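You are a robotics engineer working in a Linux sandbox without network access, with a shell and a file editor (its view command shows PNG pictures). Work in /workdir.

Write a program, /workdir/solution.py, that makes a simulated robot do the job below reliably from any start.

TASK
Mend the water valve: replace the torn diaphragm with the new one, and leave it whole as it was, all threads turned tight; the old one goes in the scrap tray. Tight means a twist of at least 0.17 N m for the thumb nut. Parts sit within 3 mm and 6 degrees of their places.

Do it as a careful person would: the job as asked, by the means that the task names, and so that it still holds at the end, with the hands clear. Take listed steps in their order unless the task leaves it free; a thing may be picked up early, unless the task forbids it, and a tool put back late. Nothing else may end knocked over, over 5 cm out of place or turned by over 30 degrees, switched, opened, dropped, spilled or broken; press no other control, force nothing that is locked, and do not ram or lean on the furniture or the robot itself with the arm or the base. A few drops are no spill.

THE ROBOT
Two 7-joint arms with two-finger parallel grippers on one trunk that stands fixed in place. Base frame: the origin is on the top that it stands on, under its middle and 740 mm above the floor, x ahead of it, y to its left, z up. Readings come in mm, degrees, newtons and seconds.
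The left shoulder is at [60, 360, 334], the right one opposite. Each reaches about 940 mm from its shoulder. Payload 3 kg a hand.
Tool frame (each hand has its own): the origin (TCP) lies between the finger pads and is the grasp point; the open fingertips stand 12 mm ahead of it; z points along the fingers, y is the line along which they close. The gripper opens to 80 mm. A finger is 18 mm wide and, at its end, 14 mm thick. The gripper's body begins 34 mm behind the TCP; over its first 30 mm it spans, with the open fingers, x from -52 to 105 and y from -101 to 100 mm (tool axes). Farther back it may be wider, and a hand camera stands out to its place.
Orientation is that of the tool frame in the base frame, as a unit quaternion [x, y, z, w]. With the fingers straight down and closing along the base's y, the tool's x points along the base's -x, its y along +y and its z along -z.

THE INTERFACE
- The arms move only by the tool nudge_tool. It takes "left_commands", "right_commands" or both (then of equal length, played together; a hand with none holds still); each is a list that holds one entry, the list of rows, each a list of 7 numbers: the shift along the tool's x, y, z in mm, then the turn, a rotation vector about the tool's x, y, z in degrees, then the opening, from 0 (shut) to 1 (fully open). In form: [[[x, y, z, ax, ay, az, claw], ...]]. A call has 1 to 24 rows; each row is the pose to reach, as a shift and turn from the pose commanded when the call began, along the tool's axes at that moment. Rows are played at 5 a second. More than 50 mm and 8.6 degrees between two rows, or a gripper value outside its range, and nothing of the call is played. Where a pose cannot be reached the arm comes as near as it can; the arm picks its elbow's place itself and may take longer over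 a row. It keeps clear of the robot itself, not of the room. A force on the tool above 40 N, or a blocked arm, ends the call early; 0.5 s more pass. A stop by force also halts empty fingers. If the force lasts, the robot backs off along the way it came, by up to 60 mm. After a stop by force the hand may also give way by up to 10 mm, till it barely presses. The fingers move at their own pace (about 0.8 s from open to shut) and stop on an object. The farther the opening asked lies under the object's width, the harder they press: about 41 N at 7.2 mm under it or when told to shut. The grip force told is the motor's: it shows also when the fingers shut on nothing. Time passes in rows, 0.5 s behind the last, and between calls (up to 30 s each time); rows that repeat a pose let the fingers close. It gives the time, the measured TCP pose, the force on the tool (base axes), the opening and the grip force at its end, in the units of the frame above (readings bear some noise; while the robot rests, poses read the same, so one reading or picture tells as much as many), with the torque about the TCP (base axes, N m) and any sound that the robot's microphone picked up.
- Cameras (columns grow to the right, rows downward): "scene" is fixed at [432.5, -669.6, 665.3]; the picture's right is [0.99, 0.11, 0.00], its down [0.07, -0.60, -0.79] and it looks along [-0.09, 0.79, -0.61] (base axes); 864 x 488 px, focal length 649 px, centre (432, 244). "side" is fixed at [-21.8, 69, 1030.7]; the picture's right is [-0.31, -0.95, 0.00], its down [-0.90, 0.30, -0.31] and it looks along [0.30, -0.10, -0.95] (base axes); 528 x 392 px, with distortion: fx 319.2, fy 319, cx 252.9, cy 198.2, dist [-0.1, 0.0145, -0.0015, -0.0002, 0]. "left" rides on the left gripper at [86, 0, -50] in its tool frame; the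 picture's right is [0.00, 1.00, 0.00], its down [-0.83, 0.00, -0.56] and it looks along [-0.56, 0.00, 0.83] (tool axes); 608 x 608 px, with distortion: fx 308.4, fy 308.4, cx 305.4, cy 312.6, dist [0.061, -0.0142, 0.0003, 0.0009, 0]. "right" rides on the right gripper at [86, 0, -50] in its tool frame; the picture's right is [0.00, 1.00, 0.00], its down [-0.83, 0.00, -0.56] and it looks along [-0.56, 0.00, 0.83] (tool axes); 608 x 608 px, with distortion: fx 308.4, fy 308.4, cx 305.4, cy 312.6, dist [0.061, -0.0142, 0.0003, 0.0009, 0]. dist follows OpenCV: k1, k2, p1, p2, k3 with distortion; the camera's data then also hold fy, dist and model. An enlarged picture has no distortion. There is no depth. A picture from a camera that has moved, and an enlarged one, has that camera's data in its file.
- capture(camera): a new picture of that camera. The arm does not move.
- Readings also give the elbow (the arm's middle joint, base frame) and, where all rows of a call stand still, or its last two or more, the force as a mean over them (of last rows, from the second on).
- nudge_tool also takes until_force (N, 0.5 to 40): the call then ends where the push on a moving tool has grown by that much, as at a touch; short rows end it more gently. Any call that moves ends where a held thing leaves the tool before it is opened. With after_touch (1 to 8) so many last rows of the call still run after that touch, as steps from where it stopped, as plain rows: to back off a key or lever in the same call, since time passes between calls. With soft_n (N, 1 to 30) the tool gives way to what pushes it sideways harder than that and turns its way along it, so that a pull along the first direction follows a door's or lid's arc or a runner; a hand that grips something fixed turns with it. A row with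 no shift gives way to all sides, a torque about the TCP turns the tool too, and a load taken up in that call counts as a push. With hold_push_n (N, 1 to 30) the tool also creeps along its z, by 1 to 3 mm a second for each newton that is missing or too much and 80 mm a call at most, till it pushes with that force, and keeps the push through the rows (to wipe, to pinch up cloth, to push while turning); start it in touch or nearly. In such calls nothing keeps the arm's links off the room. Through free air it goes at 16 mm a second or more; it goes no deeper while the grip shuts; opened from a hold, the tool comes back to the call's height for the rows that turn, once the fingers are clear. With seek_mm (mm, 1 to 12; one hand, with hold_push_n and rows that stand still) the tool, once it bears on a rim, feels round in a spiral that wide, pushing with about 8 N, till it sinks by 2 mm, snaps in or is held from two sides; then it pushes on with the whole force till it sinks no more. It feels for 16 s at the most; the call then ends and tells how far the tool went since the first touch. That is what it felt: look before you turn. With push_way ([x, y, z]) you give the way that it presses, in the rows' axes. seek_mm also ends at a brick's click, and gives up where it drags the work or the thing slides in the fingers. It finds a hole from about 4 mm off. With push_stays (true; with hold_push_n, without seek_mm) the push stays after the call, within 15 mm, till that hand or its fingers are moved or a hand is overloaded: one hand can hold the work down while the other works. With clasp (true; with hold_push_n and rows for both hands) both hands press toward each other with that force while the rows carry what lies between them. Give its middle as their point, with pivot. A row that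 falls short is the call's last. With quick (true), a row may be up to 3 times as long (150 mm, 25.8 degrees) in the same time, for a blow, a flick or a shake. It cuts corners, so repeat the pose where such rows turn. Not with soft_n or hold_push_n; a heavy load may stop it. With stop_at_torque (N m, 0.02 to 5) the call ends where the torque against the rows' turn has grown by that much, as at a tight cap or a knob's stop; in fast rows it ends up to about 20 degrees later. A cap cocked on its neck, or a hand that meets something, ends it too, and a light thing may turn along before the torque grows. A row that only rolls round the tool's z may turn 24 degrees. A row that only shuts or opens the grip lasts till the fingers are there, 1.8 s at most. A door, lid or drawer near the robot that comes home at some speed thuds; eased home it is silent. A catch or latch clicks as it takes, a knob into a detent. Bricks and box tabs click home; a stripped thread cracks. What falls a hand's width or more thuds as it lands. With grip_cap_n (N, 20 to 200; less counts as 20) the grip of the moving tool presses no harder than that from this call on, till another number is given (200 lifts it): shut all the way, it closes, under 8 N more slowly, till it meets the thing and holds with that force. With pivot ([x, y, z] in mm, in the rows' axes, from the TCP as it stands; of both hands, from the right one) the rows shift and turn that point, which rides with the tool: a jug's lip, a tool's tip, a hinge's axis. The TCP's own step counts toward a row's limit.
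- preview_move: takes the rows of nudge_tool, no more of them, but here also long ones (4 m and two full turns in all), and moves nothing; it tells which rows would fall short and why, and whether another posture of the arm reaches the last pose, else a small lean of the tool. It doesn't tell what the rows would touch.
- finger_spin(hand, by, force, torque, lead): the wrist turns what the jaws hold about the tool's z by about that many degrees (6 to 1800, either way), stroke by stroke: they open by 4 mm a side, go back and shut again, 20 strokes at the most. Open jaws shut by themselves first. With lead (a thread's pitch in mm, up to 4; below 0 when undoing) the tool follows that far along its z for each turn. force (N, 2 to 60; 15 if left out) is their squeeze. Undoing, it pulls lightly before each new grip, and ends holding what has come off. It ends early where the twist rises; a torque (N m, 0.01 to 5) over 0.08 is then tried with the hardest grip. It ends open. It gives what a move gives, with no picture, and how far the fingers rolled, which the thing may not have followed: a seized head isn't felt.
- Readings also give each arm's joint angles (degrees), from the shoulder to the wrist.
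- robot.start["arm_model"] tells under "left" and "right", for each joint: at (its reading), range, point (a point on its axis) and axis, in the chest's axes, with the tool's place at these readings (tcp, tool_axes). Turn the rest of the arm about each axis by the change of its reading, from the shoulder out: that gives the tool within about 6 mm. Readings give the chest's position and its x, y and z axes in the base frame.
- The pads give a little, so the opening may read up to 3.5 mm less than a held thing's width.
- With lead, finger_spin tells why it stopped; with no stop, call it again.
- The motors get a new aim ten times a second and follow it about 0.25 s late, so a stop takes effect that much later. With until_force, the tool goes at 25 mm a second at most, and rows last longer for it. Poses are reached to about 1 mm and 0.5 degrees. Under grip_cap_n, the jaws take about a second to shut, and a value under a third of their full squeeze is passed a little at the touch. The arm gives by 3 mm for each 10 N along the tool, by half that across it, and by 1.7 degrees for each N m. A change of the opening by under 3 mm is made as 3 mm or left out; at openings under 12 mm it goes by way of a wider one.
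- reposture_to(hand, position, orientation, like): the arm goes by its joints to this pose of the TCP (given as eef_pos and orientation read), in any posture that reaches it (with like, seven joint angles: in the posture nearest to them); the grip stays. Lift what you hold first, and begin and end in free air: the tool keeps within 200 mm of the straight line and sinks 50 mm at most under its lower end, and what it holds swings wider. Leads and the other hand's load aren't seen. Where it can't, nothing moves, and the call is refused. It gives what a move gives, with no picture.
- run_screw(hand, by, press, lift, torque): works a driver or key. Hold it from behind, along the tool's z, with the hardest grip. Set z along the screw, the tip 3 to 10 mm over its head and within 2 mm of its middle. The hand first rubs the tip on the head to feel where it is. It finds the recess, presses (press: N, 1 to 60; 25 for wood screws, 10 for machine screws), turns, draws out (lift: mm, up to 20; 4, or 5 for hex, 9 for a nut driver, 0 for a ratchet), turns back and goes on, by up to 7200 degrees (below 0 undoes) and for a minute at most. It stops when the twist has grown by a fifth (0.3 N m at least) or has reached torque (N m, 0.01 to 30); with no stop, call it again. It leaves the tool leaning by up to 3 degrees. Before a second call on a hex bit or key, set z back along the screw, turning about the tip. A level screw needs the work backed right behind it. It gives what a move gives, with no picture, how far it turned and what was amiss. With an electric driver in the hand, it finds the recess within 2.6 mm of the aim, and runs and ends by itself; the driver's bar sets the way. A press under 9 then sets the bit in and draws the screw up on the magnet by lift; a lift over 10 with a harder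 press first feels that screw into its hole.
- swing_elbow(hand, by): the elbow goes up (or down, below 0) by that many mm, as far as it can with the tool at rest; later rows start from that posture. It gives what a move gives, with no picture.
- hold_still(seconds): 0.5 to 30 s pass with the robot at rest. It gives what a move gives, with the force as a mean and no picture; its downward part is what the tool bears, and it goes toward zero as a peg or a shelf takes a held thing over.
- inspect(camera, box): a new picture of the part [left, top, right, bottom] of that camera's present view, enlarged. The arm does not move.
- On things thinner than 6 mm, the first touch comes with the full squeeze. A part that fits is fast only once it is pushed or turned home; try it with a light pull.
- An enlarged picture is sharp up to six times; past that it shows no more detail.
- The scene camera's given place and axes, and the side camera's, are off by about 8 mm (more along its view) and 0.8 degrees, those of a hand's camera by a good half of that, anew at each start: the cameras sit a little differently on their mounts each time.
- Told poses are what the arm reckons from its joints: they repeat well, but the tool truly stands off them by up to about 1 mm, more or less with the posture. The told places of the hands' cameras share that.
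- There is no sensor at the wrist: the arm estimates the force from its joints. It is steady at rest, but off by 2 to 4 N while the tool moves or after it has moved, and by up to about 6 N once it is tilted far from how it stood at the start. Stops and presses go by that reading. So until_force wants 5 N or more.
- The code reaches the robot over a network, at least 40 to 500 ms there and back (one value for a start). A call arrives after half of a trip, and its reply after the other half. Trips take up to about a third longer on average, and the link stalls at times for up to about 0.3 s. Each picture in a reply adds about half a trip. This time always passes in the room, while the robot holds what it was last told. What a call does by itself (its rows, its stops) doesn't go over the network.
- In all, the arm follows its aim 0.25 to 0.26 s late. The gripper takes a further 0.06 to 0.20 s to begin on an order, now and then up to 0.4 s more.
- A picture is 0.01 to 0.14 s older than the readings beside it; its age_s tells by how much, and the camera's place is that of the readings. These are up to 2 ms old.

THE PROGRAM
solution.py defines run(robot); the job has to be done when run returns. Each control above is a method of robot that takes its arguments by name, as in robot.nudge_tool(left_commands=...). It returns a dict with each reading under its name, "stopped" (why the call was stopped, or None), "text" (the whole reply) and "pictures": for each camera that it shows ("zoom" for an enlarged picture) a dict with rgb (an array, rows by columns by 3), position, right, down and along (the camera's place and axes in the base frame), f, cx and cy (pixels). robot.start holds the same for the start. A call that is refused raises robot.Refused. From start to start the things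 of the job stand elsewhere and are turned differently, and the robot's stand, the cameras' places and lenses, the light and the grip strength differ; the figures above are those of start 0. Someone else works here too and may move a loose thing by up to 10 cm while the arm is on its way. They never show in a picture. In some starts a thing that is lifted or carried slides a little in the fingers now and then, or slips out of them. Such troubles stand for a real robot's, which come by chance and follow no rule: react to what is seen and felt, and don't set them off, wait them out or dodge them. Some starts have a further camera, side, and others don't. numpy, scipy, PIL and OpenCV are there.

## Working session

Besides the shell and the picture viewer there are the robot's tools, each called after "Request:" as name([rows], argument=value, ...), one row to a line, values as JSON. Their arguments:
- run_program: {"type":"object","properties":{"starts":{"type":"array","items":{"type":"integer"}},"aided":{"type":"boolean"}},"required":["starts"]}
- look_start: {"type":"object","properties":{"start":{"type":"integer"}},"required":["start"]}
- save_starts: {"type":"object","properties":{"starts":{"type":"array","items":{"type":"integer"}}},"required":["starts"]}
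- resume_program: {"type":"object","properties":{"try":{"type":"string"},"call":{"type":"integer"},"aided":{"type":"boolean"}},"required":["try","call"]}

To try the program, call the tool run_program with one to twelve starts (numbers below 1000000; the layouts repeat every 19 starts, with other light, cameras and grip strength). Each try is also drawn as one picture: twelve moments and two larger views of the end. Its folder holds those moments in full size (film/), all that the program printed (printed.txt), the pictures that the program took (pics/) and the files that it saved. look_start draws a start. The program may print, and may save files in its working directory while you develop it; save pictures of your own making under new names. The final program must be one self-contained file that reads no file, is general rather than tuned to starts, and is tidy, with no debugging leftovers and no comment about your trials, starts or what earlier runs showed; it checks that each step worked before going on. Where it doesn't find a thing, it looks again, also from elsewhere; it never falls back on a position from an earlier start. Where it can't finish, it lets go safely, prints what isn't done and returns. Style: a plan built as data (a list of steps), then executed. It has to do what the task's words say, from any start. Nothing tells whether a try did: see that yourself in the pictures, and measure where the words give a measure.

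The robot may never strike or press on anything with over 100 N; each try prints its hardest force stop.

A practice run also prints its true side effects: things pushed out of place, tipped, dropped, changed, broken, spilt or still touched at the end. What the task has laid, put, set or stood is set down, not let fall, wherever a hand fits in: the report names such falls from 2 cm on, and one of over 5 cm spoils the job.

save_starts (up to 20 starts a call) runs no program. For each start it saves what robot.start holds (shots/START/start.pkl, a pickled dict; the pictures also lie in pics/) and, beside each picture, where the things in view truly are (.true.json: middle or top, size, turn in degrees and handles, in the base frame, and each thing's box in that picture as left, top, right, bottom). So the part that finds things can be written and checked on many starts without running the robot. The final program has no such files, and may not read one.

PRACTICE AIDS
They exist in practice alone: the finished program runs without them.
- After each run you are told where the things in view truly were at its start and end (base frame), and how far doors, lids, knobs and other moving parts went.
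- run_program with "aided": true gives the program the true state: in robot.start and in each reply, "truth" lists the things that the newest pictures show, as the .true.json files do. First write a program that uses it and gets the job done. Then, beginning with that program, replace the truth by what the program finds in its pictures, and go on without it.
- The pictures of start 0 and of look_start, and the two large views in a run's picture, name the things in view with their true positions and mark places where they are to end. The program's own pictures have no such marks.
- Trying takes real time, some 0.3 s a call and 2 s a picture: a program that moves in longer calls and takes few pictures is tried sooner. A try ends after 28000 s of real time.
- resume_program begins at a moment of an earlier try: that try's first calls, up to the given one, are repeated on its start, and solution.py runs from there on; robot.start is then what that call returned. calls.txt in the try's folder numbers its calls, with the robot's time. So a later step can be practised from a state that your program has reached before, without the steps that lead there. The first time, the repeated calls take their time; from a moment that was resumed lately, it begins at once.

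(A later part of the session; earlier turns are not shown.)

View /workdir/dev/ov0.png

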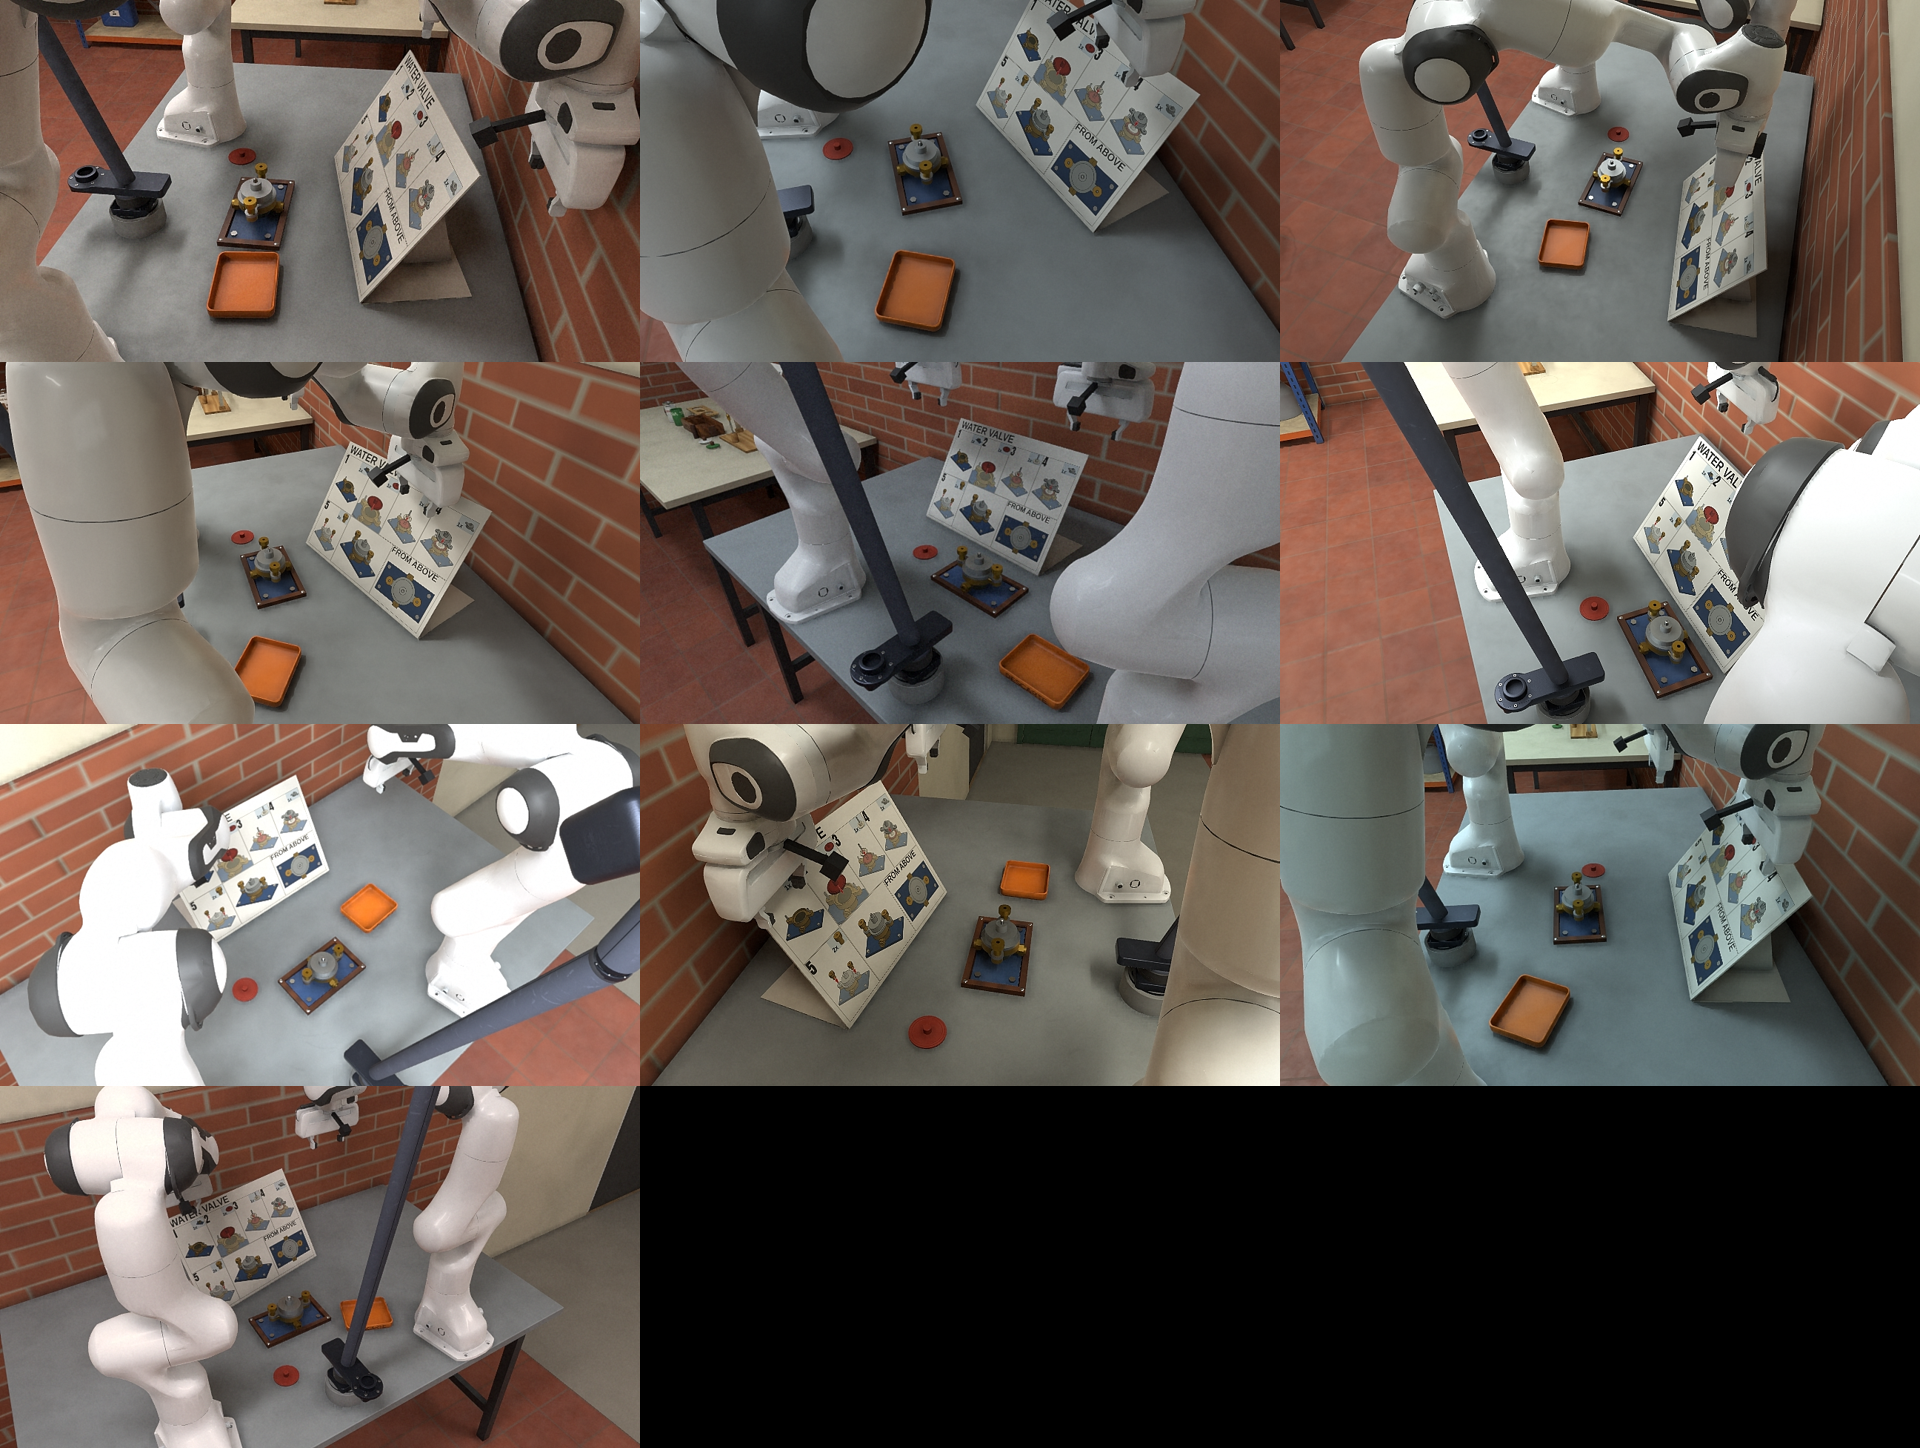

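View /workdir/dev/ov1.png

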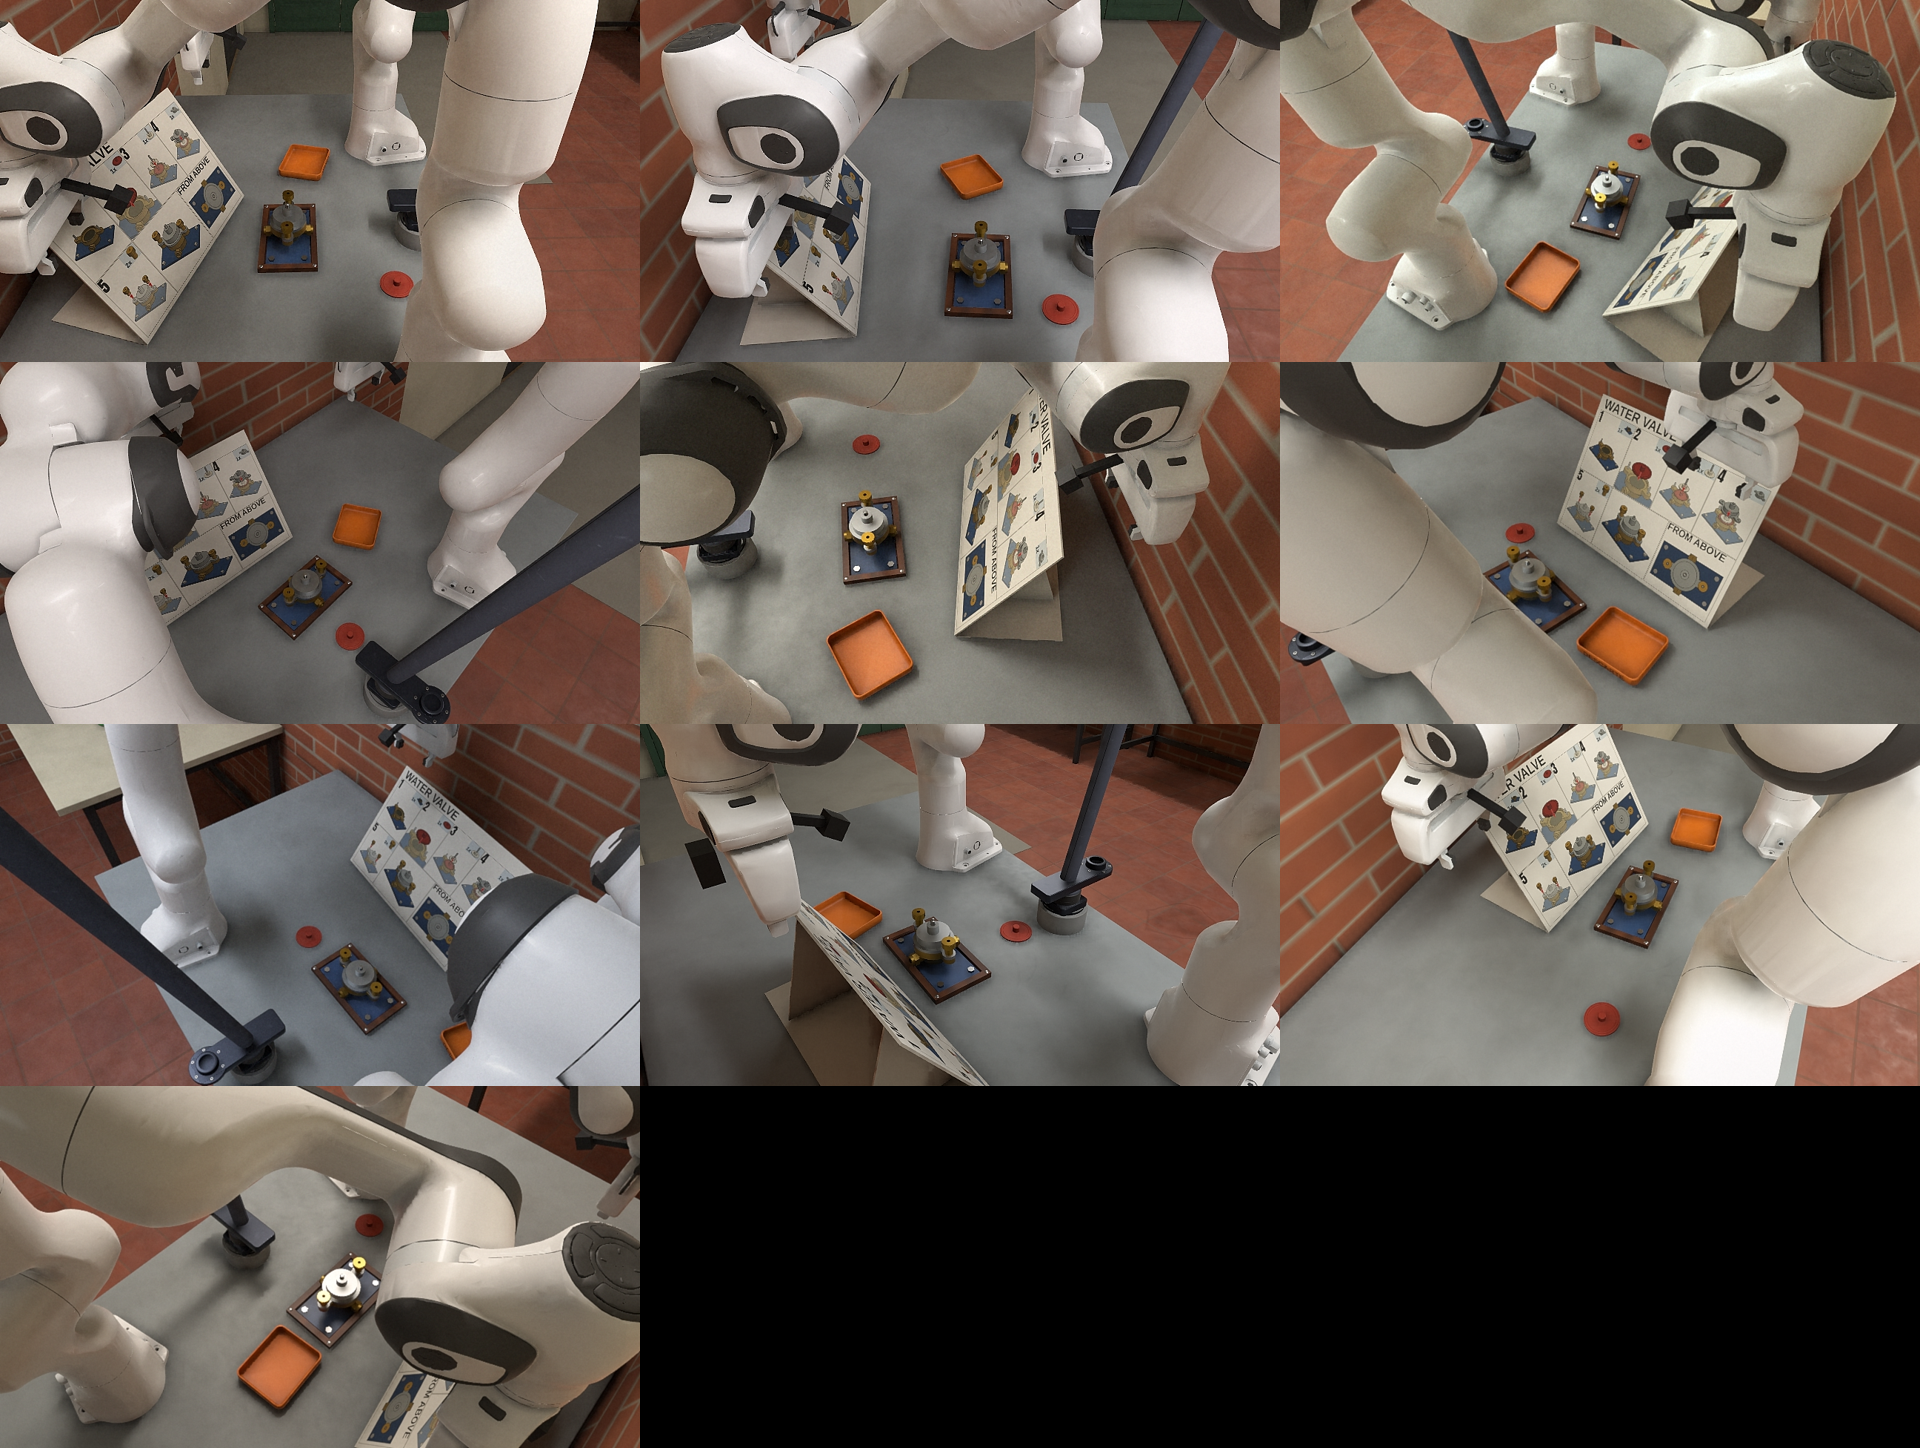

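```bash
cd /workdir; cat > dev/tr.py <<'E'
import json,glob
for s in range(20):
    T={}
    for f in sorted(glob.glob(f'shots/{s}/pics/*.true.json')):
        for t in json.load(open(f))['things']:
            T[(t['name'],tuple(t.get('centre',t.get('top'))))]=t
    print('---',s)
    for k in sorted(T):
        t=T[k]; print('  ',{a:b for a,b in t.items() if a!='box'}.values())
E
python3 dev/tr.py | sed 's/dict_values//; s/\.0//g'
```

```text
--- 0
   (['cal scrap', [247, -142, 4], [124, 104], -85])
   (['leaflet', [501, 68, 133], [420, 193, 265], -79, 0, [0, 265]])
   (['new diaphragm', [151, 239, 8], [65, 65, 16], 88, 0, [0, 17]])
   (['push plate', [230, 49, 70], [48, 48, 47], -90, 1, [46, 93]])
   (['thumb nut', [230, -3, 66], [24, 24, 28], -90, 1, [51, 80]])
   (['thumb nut', [230, 101, 67], [24, 24, 28], -90, 1, [53, 82]])
   (['valve cover', [230, 49, 65], [128, 76, 37], -90, 1, [45, 85]])
--- 1
   (['cal scrap', [220, -168, 4], [124, 104], -115])
   (['leaflet', [589, 101, 133], [420, 193, 265], -73, 0, [0, 265]])
   (['new diaphragm', [113, 212, 8], [65, 65, 16], -49, 0, [0, 17]])
   (['push plate', [280, 99, 70], [48, 48, 47], -90, 1, [46, 93]])
   (['thumb nut', [280, 47, 66], [24, 24, 28], -90, 1, [51, 80]])
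   (['thumb nut', [280, 151, 67], [24, 24, 28], -90, 1, [53, 82]])
   (['valve cover', [280, 99, 65], [128, 76, 37], -90, 1, [45, 85]])
   (['water valve body', [280, 100, 35], [170, 104, 66], -90, 1, [0, 69]])
--- 2
   (['cal scrap', [239, -185, 4], [124, 104], -77])
   (['leaflet', [592, -71, 133], [420, 193, 265], -81, 0, [0, 265]])
   (['new diaphragm', [233, 245, 8], [65, 65, 16], -116, 0, [0, 17]])
   (['thumb nut', [280, -3, 66], [24, 24, 28], -90, 1, [51, 80]])
   (['thumb nut', [280, 101, 67], [24, 24, 28], -90, 1, [53, 82]])
   (['valve cover', [280, 49, 65], [128, 76, 37], -90, 1, [45, 85]])
   (['water valve body', [280, 50, 35], [170, 104, 66], -90, 1, [0, 69]])
--- 3
   (['cal scrap', [195, -171, 4], [124, 104], -128])
   (['leaflet', [553, 19, 133], [420, 193, 265], -75, 0, [0, 265]])
   (['new diaphragm', [245, 291, 8], [65, 65, 16], -10, 0, [0, 17]])
   (['thumb nut', [280, 47, 66], [24, 24, 28], -90, 1, [51, 80]])
   (['thumb nut', [280, 151, 67], [24, 24, 28], -90, 1, [53, 82]])
   (['valve cover', [280, 99, 65], [128, 76, 37], -90, 1, [45, 85]])
   (['water valve body', [280, 100, 35], [170, 104, 66], -90, 1, [0, 69]])
--- 4
   (['cal scrap', [168, -157, 4], [124, 104], -89])
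   (['leaflet', [507, 222, 133], [420, 193, 265], -93, 0, [0, 265]])
   (['new diaphragm', [289, 294, 8], [65, 65, 16], -56, 0, [0, 17]])
   (['push plate', [280, 99, 70], [48, 48, 47], -90, 1, [46, 93]])
   (['thumb nut', [280, 47, 66], [24, 24, 28], -90, 1, [51, 80]])
   (['thumb nut', [280, 151, 67], [24, 24, 28], -90, 1, [53, 82]])
   (['valve cover', [280, 99, 65], [128, 76, 37], -90, 1, [45, 85]])
   (['water valve body', [280, 100, 35], [170, 104, 66], -90, 1, [0, 69]])
--- 5
   (['cal scrap', [321, -196, 4], [124, 104], -117])
   (['leaflet', [406, 162, 133], [420, 193, 265], -89, 0, [0, 265]])
   (['new diaphragm', [135, 194, 8], [65, 65, 16], -103, 0, [0, 17]])
   (['push plate', [230, 49, 70], [48, 48, 47], -90, 1, [46, 93]])
   (['scrap tray', [321, -196, 11], [130, 110, 22], -117, 0, [0, 22]])
   (['thumb nut', [230, -3, 66], [24, 24, 28], -90, 1, [51, 80]])
   (['thumb nut', [230, 101, 67], [24, 24, 28], -90, 1, [53, 82]])
   (['valve cover', [230, 49, 65], [128, 76, 37], -90, 1, [45, 85]])
   (['water valve body', [230, 50, 35], [170, 104, 66], -90, 1, [0, 69]])
--- 6
   (['cal scrap', [347, -333, 4], [124, 104], -87])
   (['leaflet', [627, -137, 133], [420, 193, 265], -92, 0, [0, 265]])
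   (['new diaphragm', [377, 75, 8], [65, 65, 16], 13, 0, [0, 17]])
   (['scrap tray', [347, -333, 11], [130, 110, 22], -87, 0, [0, 22]])
   (['thumb nut', [280, -153, 66], [24, 24, 28], -90, 1, [51, 80]])
   (['thumb nut', [280, -49, 67], [24, 24, 28], -90, 1, [53, 82]])
   (['valve cover', [280, -101, 65], [128, 76, 37], -90, 1, [45, 85]])
   (['water valve body', [280, -100, 35], [170, 104, 66], -90, 1, [0, 69]])
--- 7
   (['cal scrap', [250, -309, 4], [124, 104], -91])
   (['leaflet', [563, -42, 133], [420, 193, 265], -100, 0, [0, 265]])
   (['new diaphragm', [375, 160, 8], [65, 65, 16], -87, 0, [0, 17]])
   (['push plate', [280, -51, 70], [48, 48, 47], -90, 1, [46, 93]])
   (['scrap tray', [250, -309, 11], [130, 110, 22], -91, 0, [0, 22]])
   (['thumb nut', [280, -103, 66], [24, 24, 28], -90, 1, [51, 80]])
   (['thumb nut', [280, 1, 67], [24, 24, 28], -90, 1, [53, 82]])
   (['valve cover', [280, -51, 65], [128, 76, 37], -90, 1, [45, 85]])
   (['water valve body', [280, -50, 35], [170, 104, 66], -90, 1, [0, 69]])
--- 8
   (['cal scrap', [182, -178, 4], [124, 104], -115])
   (['leaflet', [603, 23, 133], [420, 193, 265], -96, 0, [0, 265]])
   (['new diaphragm', [327, 279, 8], [65, 65, 16], -45, 0, [0, 17]])
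   (['push plate', [280, 99, 70], [48, 48, 47], -90, 1, [46, 93]])
   (['thumb nut', [280, 47, 66], [24, 24, 28], -90, 1, [51, 80]])
   (['thumb nut', [280, 151, 67], [24, 24, 28], -90, 1, [53, 82]])
   (['valve cover', [280, 99, 65], [128, 76, 37], -90, 1, [45, 85]])
   (['water valve body', [280, 100, 35], [170, 104, 66], -90, 1, [0, 69]])
--- 9
   (['cal scrap', [180, -189, 4], [124, 104], -112])
   (['leaflet', [541, 8, 133], [420, 193, 265], -77, 0, [0, 265]])
   (['new diaphragm', [114, 102, 8], [65, 65, 16], 137, 0, [0, 17]])
   (['thumb nut', [280, -53, 66], [24, 24, 28], -90, 1, [51, 80]])
   (['thumb nut', [280, 51, 67], [24, 24, 28], -90, 1, [53, 82]])
   (['valve cover', [280, -1, 65], [128, 76, 37], -90, 1, [45, 85]])
   (['water valve body', [280, 0, 35], [170, 104, 66], -90, 1, [0, 69]])
--- 10
   (['cal scrap', [243, -272, 4], [124, 104], -105])
   (['leaflet', [543, 30, 133], [420, 193, 265], -107, 0, [0, 265]])
   (['new diaphragm', [70, 139, 8], [65, 65, 16], 53, 0, [0, 17]])
   (['push plate', [280, -1, 70], [48, 48, 47], -90, 1, [46, 93]])
   (['scrap tray', [243, -272, 11], [130, 110, 22], -105, 0, [0, 22]])
   (['thumb nut', [280, -53, 66], [24, 24, 28], -90, 1, [51, 80]])
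   (['thumb nut', [280, 51, 67], [24, 24, 28], -90, 1, [53, 82]])
   (['valve cover', [280, -1, 65], [128, 76, 37], -90, 1, [45, 85]])
   (['water valve body', [280, 0, 35], [170, 104, 66], -90, 1, [0, 69]])
--- 11
   (['cal scrap', [257, -247, 4], [124, 104], -61])
   (['leaflet', [558, 6, 133], [420, 193, 265], -82, 0, [0, 265]])
   (['new diaphragm', [85, 126, 8], [65, 65, 16], 40, 0, [0, 17]])
   (['push plate', [230, 49, 70], [48, 48, 47], -90, 1, [46, 93]])
   (['thumb nut', [230, -3, 66], [24, 24, 28], -90, 1, [51, 80]])
   (['thumb nut', [230, 101, 67], [24, 24, 28], -90, 1, [53, 82]])
   (['valve cover', [230, 49, 65], [128, 76, 37], -90, 1, [45, 85]])
   (['water valve body', [230, 50, 35], [170, 104, 66], -90, 1, [0, 69]])
--- 12
   (['cal scrap', [213, -289, 4], [124, 104], -104])
   (['leaflet', [516, -167, 133], [420, 193, 265], -109, 0, [0, 265]])
   (['new diaphragm', [304, 180, 8], [65, 65, 16], 120, 0, [0, 17]])
   (['push plate', [280, -51, 70], [48, 48, 47], -90, 1, [46, 93]])
   (['thumb nut', [280, -103, 66], [24, 24, 28], -90, 1, [51, 80]])
   (['thumb nut', [280, 1, 67], [24, 24, 28], -90, 1, [53, 82]])
   (['valve cover', [280, -51, 65], [128, 76, 37], -90, 1, [45, 85]])
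--- 13
   (['cal scrap', [324, -292, 4], [124, 104], -62])
   (['leaflet', [540, 50, 133], [420, 193, 265], -94, 0, [0, 265]])
   (['new diaphragm', [136, -42, 8], [65, 65, 16], -135, 0, [0, 17]])
   (['push plate', [280, -51, 70], [48, 48, 47], -90, 1, [46, 93]])
   (['scrap tray', [324, -292, 11], [130, 110, 22], -62, 0, [0, 22]])
   (['thumb nut', [280, -103, 66], [24, 24, 28], -90, 1, [51, 80]])
   (['thumb nut', [280, 1, 67], [24, 24, 28], -90, 1, [53, 82]])
   (['valve cover', [280, -51, 65], [128, 76, 37], -90, 1, [45, 85]])
--- 14
   (['cal scrap', [262, -253, 4], [124, 104], -67])
   (['leaflet', [551, -55, 133], [420, 193, 265], -102, 0, [0, 265]])
   (['new diaphragm', [282, 280, 8], [65, 65, 16], -30, 0, [0, 17]])
   (['push plate', [280, -1, 70], [48, 48, 47], -90, 1, [46, 93]])
   (['thumb nut', [280, -53, 66], [24, 24, 28], -90, 1, [51, 80]])
   (['thumb nut', [280, 51, 67], [24, 24, 28], -90, 1, [53, 82]])
   (['valve cover', [280, -1, 65], [128, 76, 37], -90, 1, [45, 85]])
   (['water valve body', [280, 0, 35], [170, 104, 66], -90, 1, [0, 69]])
--- 15
   (['cal scrap', [332, -261, 4], [124, 104], -77])
   (['leaflet', [554, -113, 133], [420, 193, 265], -85, 0, [0, 265]])
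   (['new diaphragm', [359, 115, 8], [65, 65, 16], 126, 0, [0, 17]])
   (['push plate', [280, -51, 70], [48, 48, 47], -90, 1, [46, 93]])
   (['scrap tray', [332, -261, 11], [130, 110, 22], -77, 0, [0, 22]])
   (['thumb nut', [280, -103, 66], [24, 24, 28], -90, 1, [51, 80]])
   (['thumb nut', [280, 1, 67], [24, 24, 28], -90, 1, [53, 82]])
   (['valve cover', [280, -51, 65], [128, 76, 37], -90, 1, [45, 85]])
   (['water valve body', [280, -50, 35], [170, 104, 66], -90, 1, [0, 69]])
--- 16
   (['cal scrap', [378, -268, 4], [124, 104], -106])
   (['leaflet', [590, 104, 133], [420, 193, 265], -97, 0, [0, 265]])
   (['new diaphragm', [271, 179, 8], [65, 65, 16], -108, 0, [0, 17]])
   (['push plate', [280, -1, 70], [48, 48, 47], -90, 1, [46, 93]])
   (['scrap tray', [378, -268, 11], [130, 110, 22], -106, 0, [0, 22]])
   (['thumb nut', [280, -53, 66], [24, 24, 28], -90, 1, [51, 80]])
   (['thumb nut', [280, 51, 67], [24, 24, 28], -90, 1, [53, 82]])
   (['valve cover', [280, -1, 65], [128, 76, 37], -90, 1, [45, 85]])
--- 17
   (['cal scrap', [376, -255, 4], [124, 104], -74])
   (['leaflet', [466, 61, 133], [420, 193, 265], -86, 0, [0, 265]])
   (['new diaphragm', [103, -23, 8], [65, 65, 16], 102, 0, [0, 17]])
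   (['push plate', [280, -51, 70], [48, 48, 47], -90, 1, [46, 93]])
   (['scrap tray', [376, -255, 11], [130, 110, 22], -74, 0, [0, 22]])
   (['thumb nut', [280, -103, 66], [24, 24, 28], -90, 1, [51, 80]])
   (['thumb nut', [280, 1, 67], [24, 24, 28], -90, 1, [53, 82]])
   (['valve cover', [280, -51, 65], [128, 76, 37], -90, 1, [45, 85]])
   (['water valve body', [280, -50, 35], [170, 104, 66], -90, 1, [0, 69]])
--- 18
   (['cal scrap', [235, -288, 4], [124, 104], -84])
   (['leaflet', [483, -76, 133], [420, 193, 265], -99, 0, [0, 265]])
   (['new diaphragm', [241, 277, 8], [65, 65, 16], 133, 0, [0, 17]])
   (['push plate', [280, -1, 70], [48, 48, 47], -90, 1, [46, 93]])
   (['scrap tray', [235, -288, 11], [130, 110, 22], -84, 0, [0, 22]])
   (['thumb nut', [280, -53, 66], [24, 24, 28], -90, 1, [51, 80]])
   (['thumb nut', [280, 51, 67], [24, 24, 28], -90, 1, [53, 82]])
   (['valve cover', [280, -1, 65], [128, 76, 37], -90, 1, [45, 85]])
   (['water valve body', [280, 0, 35], [170, 104, 66], -90, 1, [0, 69]])
--- 19
   (['cal scrap', [247, -142, 4], [124, 104], -85])
   (['leaflet', [501, 68, 133], [420, 193, 265], -79, 0, [0, 265]])
   (['new diaphragm', [151, 239, 8], [65, 65, 16], 88, 0, [0, 17]])
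   (['push plate', [230, 49, 70], [48, 48, 47], -90, 1, [46, 93]])
   (['thumb nut', [230, -3, 66], [24, 24, 28], -90, 1, [51, 80]])
   (['thumb nut', [230, 101, 67], [24, 24, 28], -90, 1, [53, 82]])
   (['valve cover', [230, 49, 65], [128, 76, 37], -90, 1, [45, 85]])
```

```bash
cd /workdir; cat shots/4/pics/000_scene.true.json | python3 -c "
import json,sys
for t in json.load(sys.stdin)['things']: print(t['name'],t.get('box'))"
cat > solution.py <<'E'
def run(robot):
    for box in ([385,70,610,300],[420,85,520,185],[505,105,605,205],[385,150,485,250],[385,235,535,355],[275,330,435,485]):
        r=robot.inspect(camera="scene",box=box)
        print(r.keys(), r['text'])
        p=r['pictures']['zoom']; print({k:(v if k!='rgb' else v.shape) for k,v in p.items()})
    print(robot.start.get('truth'))
    print([a for a in dir(robot) if not a.startswith('_')])
E
```

```text
new diaphragm [368, 247, 402, 267]
push plate [455, 257, 460, 264]
valve cover [428, 259, 489, 298]
thumb nut [428, 248, 442, 268]
thumb nut [474, 272, 490, 293]
cal scrap None
leaflet [386, 76, 606, 290]
water valve body [405, 270, 511, 333]
```

Request:
run_program(starts=[4], aided=true)

```text
start 4: the program ran to its end; ended at 2 s after 6 calls; force stops 0; side effects: none; picture: runs/002_start4/film.png
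truly, at the start (base frame, mm): new diaphragm middle [289.0, 294.0, 8.0], turned -56.0 degrees; push plate middle [280.0, 99.0, 70.0], turned -90.0 degrees; valve cover middle [280.0, 99.0, 65.0], turned -90.0 degrees; thumb nut middle [280.0, 151.0, 67.0], turned -90.0 degrees; thumb nut middle [280.0, 47.0, 66.0], turned -90.0 degrees; cal scrap top [168.0, -157.0, 4.0], turned -89.0 degrees; leaflet middle [507.0, 222.0, 133.0], turned -93.0 degrees; water valve body middle [280.0, 100.0, 35.0], turned -90.0 degrees
truly, at the end (base frame, mm): new diaphragm middle [289.0, 294.0, 8.0], turned -56.0 degrees; push plate middle [280.0, 99.0, 70.0], turned -90.0 degrees; valve cover middle [280.0, 99.0, 65.0], turned -90.0 degrees; thumb nut middle [280.0, 151.0, 67.0], turned -90.0 degrees; thumb nut middle [280.0, 47.0, 66.0], turned -90.0 degrees; cal scrap top [168.0, -157.0, 4.0], turned -89.0 degrees; leaflet middle [507.0, 222.0, 133.0], turned -93.0 degrees; water valve body middle [280.0, 100.0, 35.0], turned -90.0 degrees
'right': array([ 0.697 , -0.7171,  0.    ]), 'down': array([-0.3837, -0.3729, -0.8448]), 'along': array([ 0.6058,  0.5888, -0.5351]), 'f': 2781.4, 'cx': -168.2, 'cy': 678.3, 'age_s': 0.114, 'rgb': (488, 864, 3)}
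dict_keys(['stopped', 'text', '4.88 times; it has an f, cx and cy of its own', 'truth', 'pictures']) 4.88 times; it has an f, cx and cy of its own
{'position': array([-314.8, -415.2,  613.9]), 'right': array([ 0.697 , -0.7171,  0.    ]), 'down': array([-0.3837, -0.3729, -0.8448]), 'along': array([ 0.6058,  0.5888, -0.5351]), 'f': 2781.4, 'cx': 417.4, 'cy': 458.7, 'age_s': 0.112, 'rgb': (488, 864, 3)}
dict_keys(['stopped', 'text', '4.07 times; it has an f, cx and cy of its own', 'truth', 'pictures']) 4.07 times; it has an f, cx and cy of its own
{'position': array([-314.8, -415.2,  613.9]), 'right': array([ 0.697 , -0.7171,  0.    ]), 'down': array([-0.3837, -0.3729, -0.8448]), 'along': array([ 0.6058,  0.5888, -0.5351]), 'f': 2317.8, 'cx': 318.1, 'cy': 36.6, 'age_s': 0.11, 'rgb': (488, 864, 3)}
dict_keys(['stopped', 'text', '3.15 times; it has an f, cx and cy of its own', 'truth', 'pictures']) 3.15 times; it has an f, cx and cy of its own
{'position': array([-314.8, -415.2,  613.9]), 'right': array([ 0.697 , -0.7171,  0.    ]), 'down': array([-0.3837, -0.3729, -0.8448]), 'along': array([ 0.6058,  0.5888, -0.5351]), 'f': 1794.5, 'cx': 674.4, 'cy': -270.8, 'age_s': 0.124, 'rgb': (488, 864, 3)}
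[{'name': 'new diaphragm', 'centre': [289.0, 294.0, 8.0], 'size': [65.0, 65.0, 16.0], 'yaw': -56.0, 'tilt': 0, 'foot_top_z': [0.0, 17.0]}, {'name': 'push plate', 'centre': [280.0, 99.0, 70.0], 'size': [48.0, 48.0, 47.0], 'yaw': -90.0, 'tilt': 1, 'foot_top_z': [46.0, 93.0]}, {'name': 'valve cover', 'centre': [280.0, 99.0, 65.0], 'size': [128.0, 76.0, 37.0], 'yaw': -90.0, 'tilt': 1, 'foot_top_z': [45.0, 85.0]}, {'name': 'thumb nut', 'centre': [280.0, 151.0, 67.0], 'size': [24.0, 24.0, 28.0], 'yaw': -90.0, 'tilt': 1, 'foot_top_z': [53.0, 82.0]}, {'name': 'thumb nut', 'centre': [280.0, 47.0, 66.0], 'size': [24.0, 24.0, 28.0], 'yaw': -90.0, 'tilt': 1, 'foot_top_z': [51.0, 80.0]}, {'name': 'cal scrap', 'top': [168.0, -157.0, 4.0], 'size': [124.0, 104.0], 'yaw': -89.0}, {'name': 'leaflet', 'centre': [507.0, 222.0, 133.0], 'size': [420.0, 193.0, 265.0], 'yaw': -93.0, 'tilt': 0, 'foot_top_z': [0.0, 265.0]}, {'name': 'water valve body', 'centre': [280.0, 100.0, 35.0], 'size': [170.0, 104.0, 66.0], 'yaw': -90.0, 'tilt': 1, 'foot_top_z': [0.0, 69.0]}]
['Refused', 'start']
```

```bash
cd /workdir; ls -R runs/002_start4 | head -50; cat runs/002_start4/calls.txt; python3 -c "
from PIL import Image
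import glob
fs=sorted(glob.glob('runs/002_start4/pics/*zoom*.png'))
print(fs)
W=Image.new('RGB',(600*3,488*2))
for i,f in enumerate(fs): W.paste(Image.open(f).crop((132,0,732,488)),((i%3)*600,(i//3)*488))
W=W.point(lambda v:min(255,v*1.7))
W.save('dev/a.png')"
```

```text
runs/002_start4:
calls.txt
film
film.png
pics
printed.txt
solution.py

runs/002_start4/film:
00_0s.png
01_0s.png
02_0s.png
03_0s.png
04_0s.png
05_0s.png
06_2s.png
07_2s.png
08_2s.png
09_2s.png
10_2s.png
11_2s.png

runs/002_start4/pics:
000_left.json
000_left.png
000_right.json
000_right.png
000_scene.json
000_scene.png
000_side.json
000_side.png
001_zoom.json
001_zoom.png
002_zoom.json
002_zoom.png
003_zoom.json
003_zoom.png
004_zoom.json
004_zoom.png
005_zoom.json
005_zoom.png
006_zoom.json
006_zoom.png
1 0.2 s inspect
2 0.6 s inspect
3 1.0 s inspect
4 1.4 s inspect
5 1.8 s inspect
6 2.2 s inspect
['runs/002_start4/pics/001_zoom.png', 'runs/002_start4/pics/002_zoom.png', 'runs/002_start4/pics/003_zoom.png', 'runs/002_start4/pics/004_zoom.png', 'runs/002_start4/pics/005_zoom.png', 'runs/002_start4/pics/006_zoom.png']
```

View /workdir/dev/a.png

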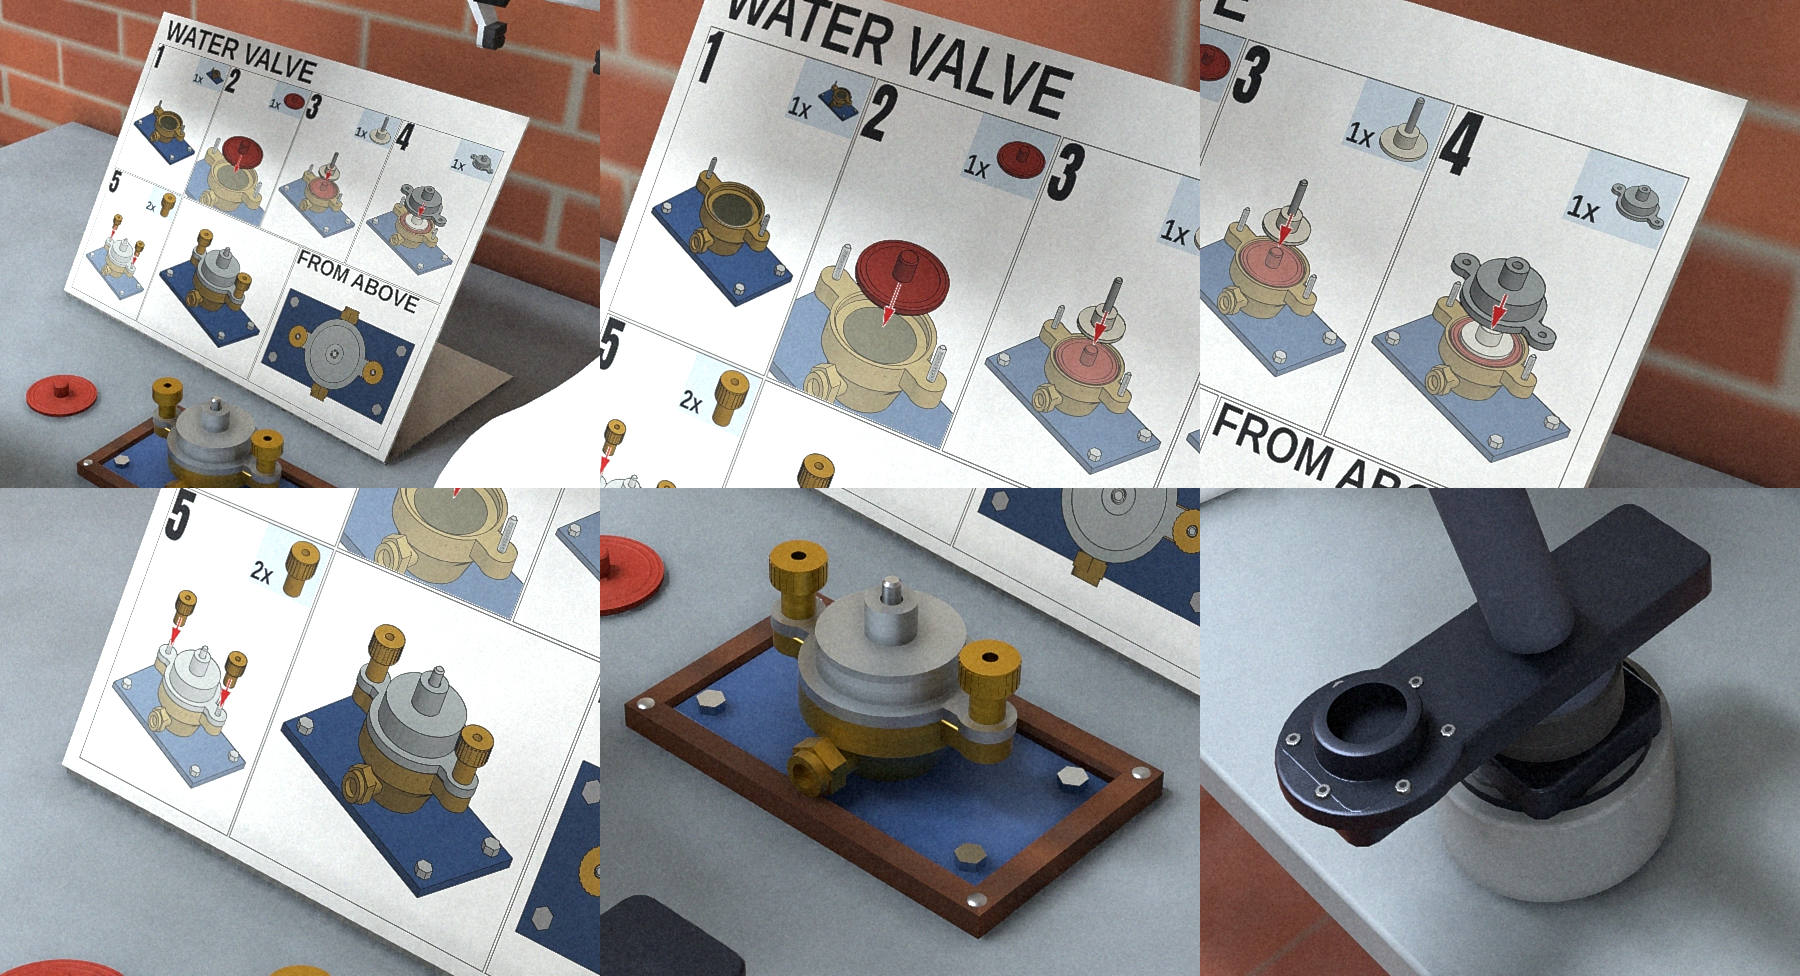

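```bash
cd /workdir; cat > dev/base0.py <<'E'
import numpy as np, pickle
from scipy.spatial.transform import Rotation as Rot
DOWN=np.diag([-1.,1.,-1.])
def facing(yaw,pitch=0): return Rot.from_euler('z',yaw,degrees=True).as_matrix()@DOWN@Rot.from_euler('y',pitch,degrees=True).as_matrix()
LOG=[]
class Arm:
    def __init__(s,robot,name):
        s.robot=robot; s.name=name; s.take(robot.start); s.claw=min(1,s.width/80) if robot.start[name+'_grip_force']<1 else 0
    def take(s,r):
        s.r=r; n=s.name
        s.p=np.array(r[n+'_eef_pos']); s.R=Rot.from_quat(r[n+'_orientation']).as_matrix(); s.width=r[n+'_width']; s.q=r[n+'_joint angles']
        s.yaw=np.degrees(np.arctan2(-s.R[1,0],-s.R[0,0]))
        return r
    def show(s,tag=''):
        r=s.r;n=s.name
        print(tag,'t',r['time_s'],s.p,'yaw %.1f'%s.yaw,'w',s.width,'g',r[n+'_grip_force'],'F',r[n+'_contact_force'],'T',r[n+'_ft_torque'],'q',s.q,r['stopped'],list(r['pictures']))
    def rows(s,p,R,claw,step=45):
        d=s.R.T@(np.array(p)-s.p); rv=Rot.from_matrix(s.R.T@R).as_rotvec(degrees=True)
        n=int(max(1,np.ceil(np.linalg.norm(d)/step),np.ceil(np.linalg.norm(rv)/8)))
        return [[*map(float,d*k/n),*map(float,rv*k/n),claw] for k in range(1,n+1)]
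    def go(s,p,yaw=None,claw=None,step=45,pitch=0,**kw):
        if claw is not None: s.claw=claw
        R=facing(s.yaw if yaw is None else yaw,pitch)
        while True:
            rows=s.rows(p,R,s.claw,step)
            s.take(s.robot.nudge_tool(**{s.name+'_commands':[rows[:24]]},**kw))
            if len(rows)<=24 or s.r['stopped']: break
        s.show('go')
        return s.r
    def grip(s,w,**kw):
        s.claw=w/80
        s.take(s.robot.nudge_tool(**{s.name+'_commands':[[[0,0,0,0,0,0,s.claw]]*2]},**kw)); s.show('grip')
    def pic(s,box=None,cam=None,tag=''):
        cam=cam or s.name
        r=s.robot.capture(camera=cam) if box is None else s.robot.inspect(camera=cam,box=box)
        p=dict(list(r['pictures'].values())[0]); p['tcp']=s.p; p['R']=s.R; p['tag']=tag; p['width']=s.width; p['truth']=r.get('truth')
        LOG.append(p); pickle.dump(LOG,open('log.pkl','wb'))
        return p
    def zoom(s,pt,half,tag=''):
        c=s.p+s.R@np.array([86,0,-50]); A=np.array([[0,1,0],[-.827,0,-.5622],[-.5622,0,.827]])@s.R.T
        v=A@(np.array(pt)-c); u=305.4+308.4*v[0]/v[2]; w=312.6+308.4*v[1]/v[2]
        return s.pic([int(max(0,u-half)),int(max(0,w-half)),int(min(608,u+half)),int(min(608,w+half))],tag=tag)
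def truth(r):
    for t in r.get('truth') or []:
        if t['name'] not in('leaflet','cal scrap'): print('    ',t['name'],t.get('centre'),t.get('size'),t.get('yaw'),t.get('tilt'),t.get('foot_top_z'))
E
cat dev/base0.py > solution.py; cat >> solution.py <<'E'
def run(robot):
    a=Arm(robot,'right')
    a.go([a.p[0],a.p[1],350])
    a.go([280,50,350],90)
    print(a.r['text'])
    a.pic()
    a.go([280,50,130],90); a.pic(); a.go([280,50,130],90)
    a.zoom([280,50,70],110)
    a.go([280,50,130],0); a.pic()
    a.zoom([280,50,70],150)
    a.go([280,-3,100],0); a.pic()
    a.zoom([280,-3,70],60)
    print(robot.preview_move(right_commands=[a.rows([103,-23,14],facing(180),1.0,1000)[-1:]])['text'])
    print(robot.preview_move(right_commands=[a.rows([103,-23,14],facing(0),1.0,1000)[-1:]]))
    print(robot.preview_move(right_commands=[a.rows([239,-185,14],facing(40),1.0,1000)[-1:]]))
    print(robot.preview_move(right_commands=[a.rows([213,-289,14],facing(40),1.0,1000)[-1:]]))
E
```

```text
(no output)
```

Request:
run_program(starts=[2], aided=true)

```text
start 2: the program ran to its end; ended at 13 s after 17 calls; force stops 0; side effects: cal pusher is still touched; picture: runs/003_start2/film.png
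truly, at the start (base frame, mm): new diaphragm middle [233.0, 245.0, 8.0], turned -116.0 degrees; valve cover middle [280.0, 49.0, 65.0], turned -90.0 degrees; thumb nut middle [280.0, 101.0, 67.0], turned -90.0 degrees; thumb nut middle [280.0, -3.0, 66.0], turned -90.0 degrees; cal scrap top [239.0, -185.0, 4.0], turned -77.0 degrees; leaflet middle [592.0, -71.0, 133.0], turned -81.0 degrees; water valve body middle [280.0, 50.0, 35.0], turned -90.0 degrees
truly, at the end (base frame, mm): new diaphragm middle [233.0, 245.0, 8.0], turned -116.0 degrees; push plate middle [280.0, 48.0, 69.0], turned -90.0 degrees; valve cover middle [280.0, 49.0, 65.0], turned -90.0 degrees; thumb nut middle [280.0, 101.0, 67.0], turned -90.0 degrees; thumb nut middle [280.0, -3.0, 66.0], turned -90.0 degrees; cal scrap top [239.0, -185.0, 4.0], turned -77.0 degrees; water valve body middle [280.0, 50.0, 35.0], turned -90.0 degrees; scrap tray middle [239.0, -185.0, 11.0], turned -77.0 degrees; leaflet middle [592.0, -71.0, 133.0], turned -81.0 degrees
01.0, 67.0], 'size': [24.0, 24.0, 28.0], 'yaw': -90.0, 'tilt': 1, 'foot_top_z': [53.0, 82.0]}, {'name': 'thumb nut', 'centre': [280.0, -3.0, 66.0], 'size': [24.0, 24.0, 28.0], 'yaw': -90.0, 'tilt': 1, 'foot_top_z': [51.0, 80.0]}, {'name': 'cal scrap', 'top': [239.0, -185.0, 4.0], 'size': [124.0, 104.0], 'yaw': -77.0}, {'name': 'water valve body', 'centre': [280.0, 50.0, 35.0], 'size': [170.0, 104.0, 66.0], 'yaw': -90.0, 'tilt': 1, 'foot_top_z': [0.0, 69.0]}, {'name': 'scrap tray', 'centre': [239.0, -185.0, 11.0], 'size': [130.0, 110.0, 22.0], 'yaw': -77.0, 'tilt': 0, 'foot_top_z': [0.0, 22.0]}, {'name': 'leaflet', 'centre': [592.0, -71.0, 133.0], 'size': [420.0, 193.0, 265.0], 'yaw': -81.0, 'tilt': 0, 'foot_top_z': [0.0, 265.0]}],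 'pictures': {}}
{'stopped': None, 'text': "right hand would fall short: row 1 (row 1: the arm would meet the robot's body; short by 69.0 mm and 9.0 degrees; no clear posture reaches the last pose from here; it does with the tool turned by [-19.0, 23.0, 0.0] degrees about the base axes)", 'right hand would fall short': "row 1 (row 1: the arm would meet the robot's body; short by 69.0 mm and 9.0 degrees; no clear posture reaches the last pose from here; it does with the tool turned by [-19.0, 23.0, 0.0] degrees about the base axes)", 'truth': [{'name': 'new diaphragm', 'centre': [233.0, 245.0, 8.0], 'size': [65.0, 65.0, 16.0], 'yaw': -116.0, 'tilt': 0, 'foot_top_z': [0.0, 17.0]}, {'name': 'push plate', 'centre': [280.0, 48.0, 69.0], 'size': [48.0, 48.0, 47.0], 'yaw': -90.0, 'tilt': 1, 'foot_top_z': [45.0, 93.0]}, {'name': 'valve cover', 'centre': [280.0, 49.0, 65.0], 'size': [128.0, 76.0, 37.0], 'yaw': -90.0, 'tilt': 1, 'foot_top_z': [45.0, 85.0]}, {'name': 'thumb nut', 'centre': [280.0, 101.0, 67.0], 'size': [24.0, 24.0, 28.0], 'yaw': -90.0, 'tilt': 1, 'foot_top_z': [53.0, 82.0]}, {'name': 'thumb nut', 'centre': [280.0, -3.0, 66.0], 'size': [24.0, 24.0, 28.0], 'yaw': -90.0, 'tilt': 1, 'foot_top_z': [51.0, 80.0]}, {'name': 'cal scrap', 'top': [239.0, -185.0, 4.0], 'size': [124.0, 104.0], 'yaw': -77.0}, {'name': 'water valve body', 'centre': [280.0, 50.0, 35.0], 'size': [170.0, 104.0, 66.0], 'yaw': -90.0, 'tilt': 1, 'foot_top_z': [0.0, 69.0]}, {'name': 'scrap tray', 'centre': [239.0, -185.0, 11.0], 'size': [130.0, 110.0, 22.0], 'yaw': -77.0, 'tilt': 0, 'foot_top_z': [0.0, 22.0]}, {'name': 'leaflet', 'centre': [592.0, -71.0, 133.0], 'size': [420.0, 193.0, 265.0], 'yaw': -81.0, 'tilt': 0, 'foot_top_z': [0.0, 265.0]}], 'pictures': {}}
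```

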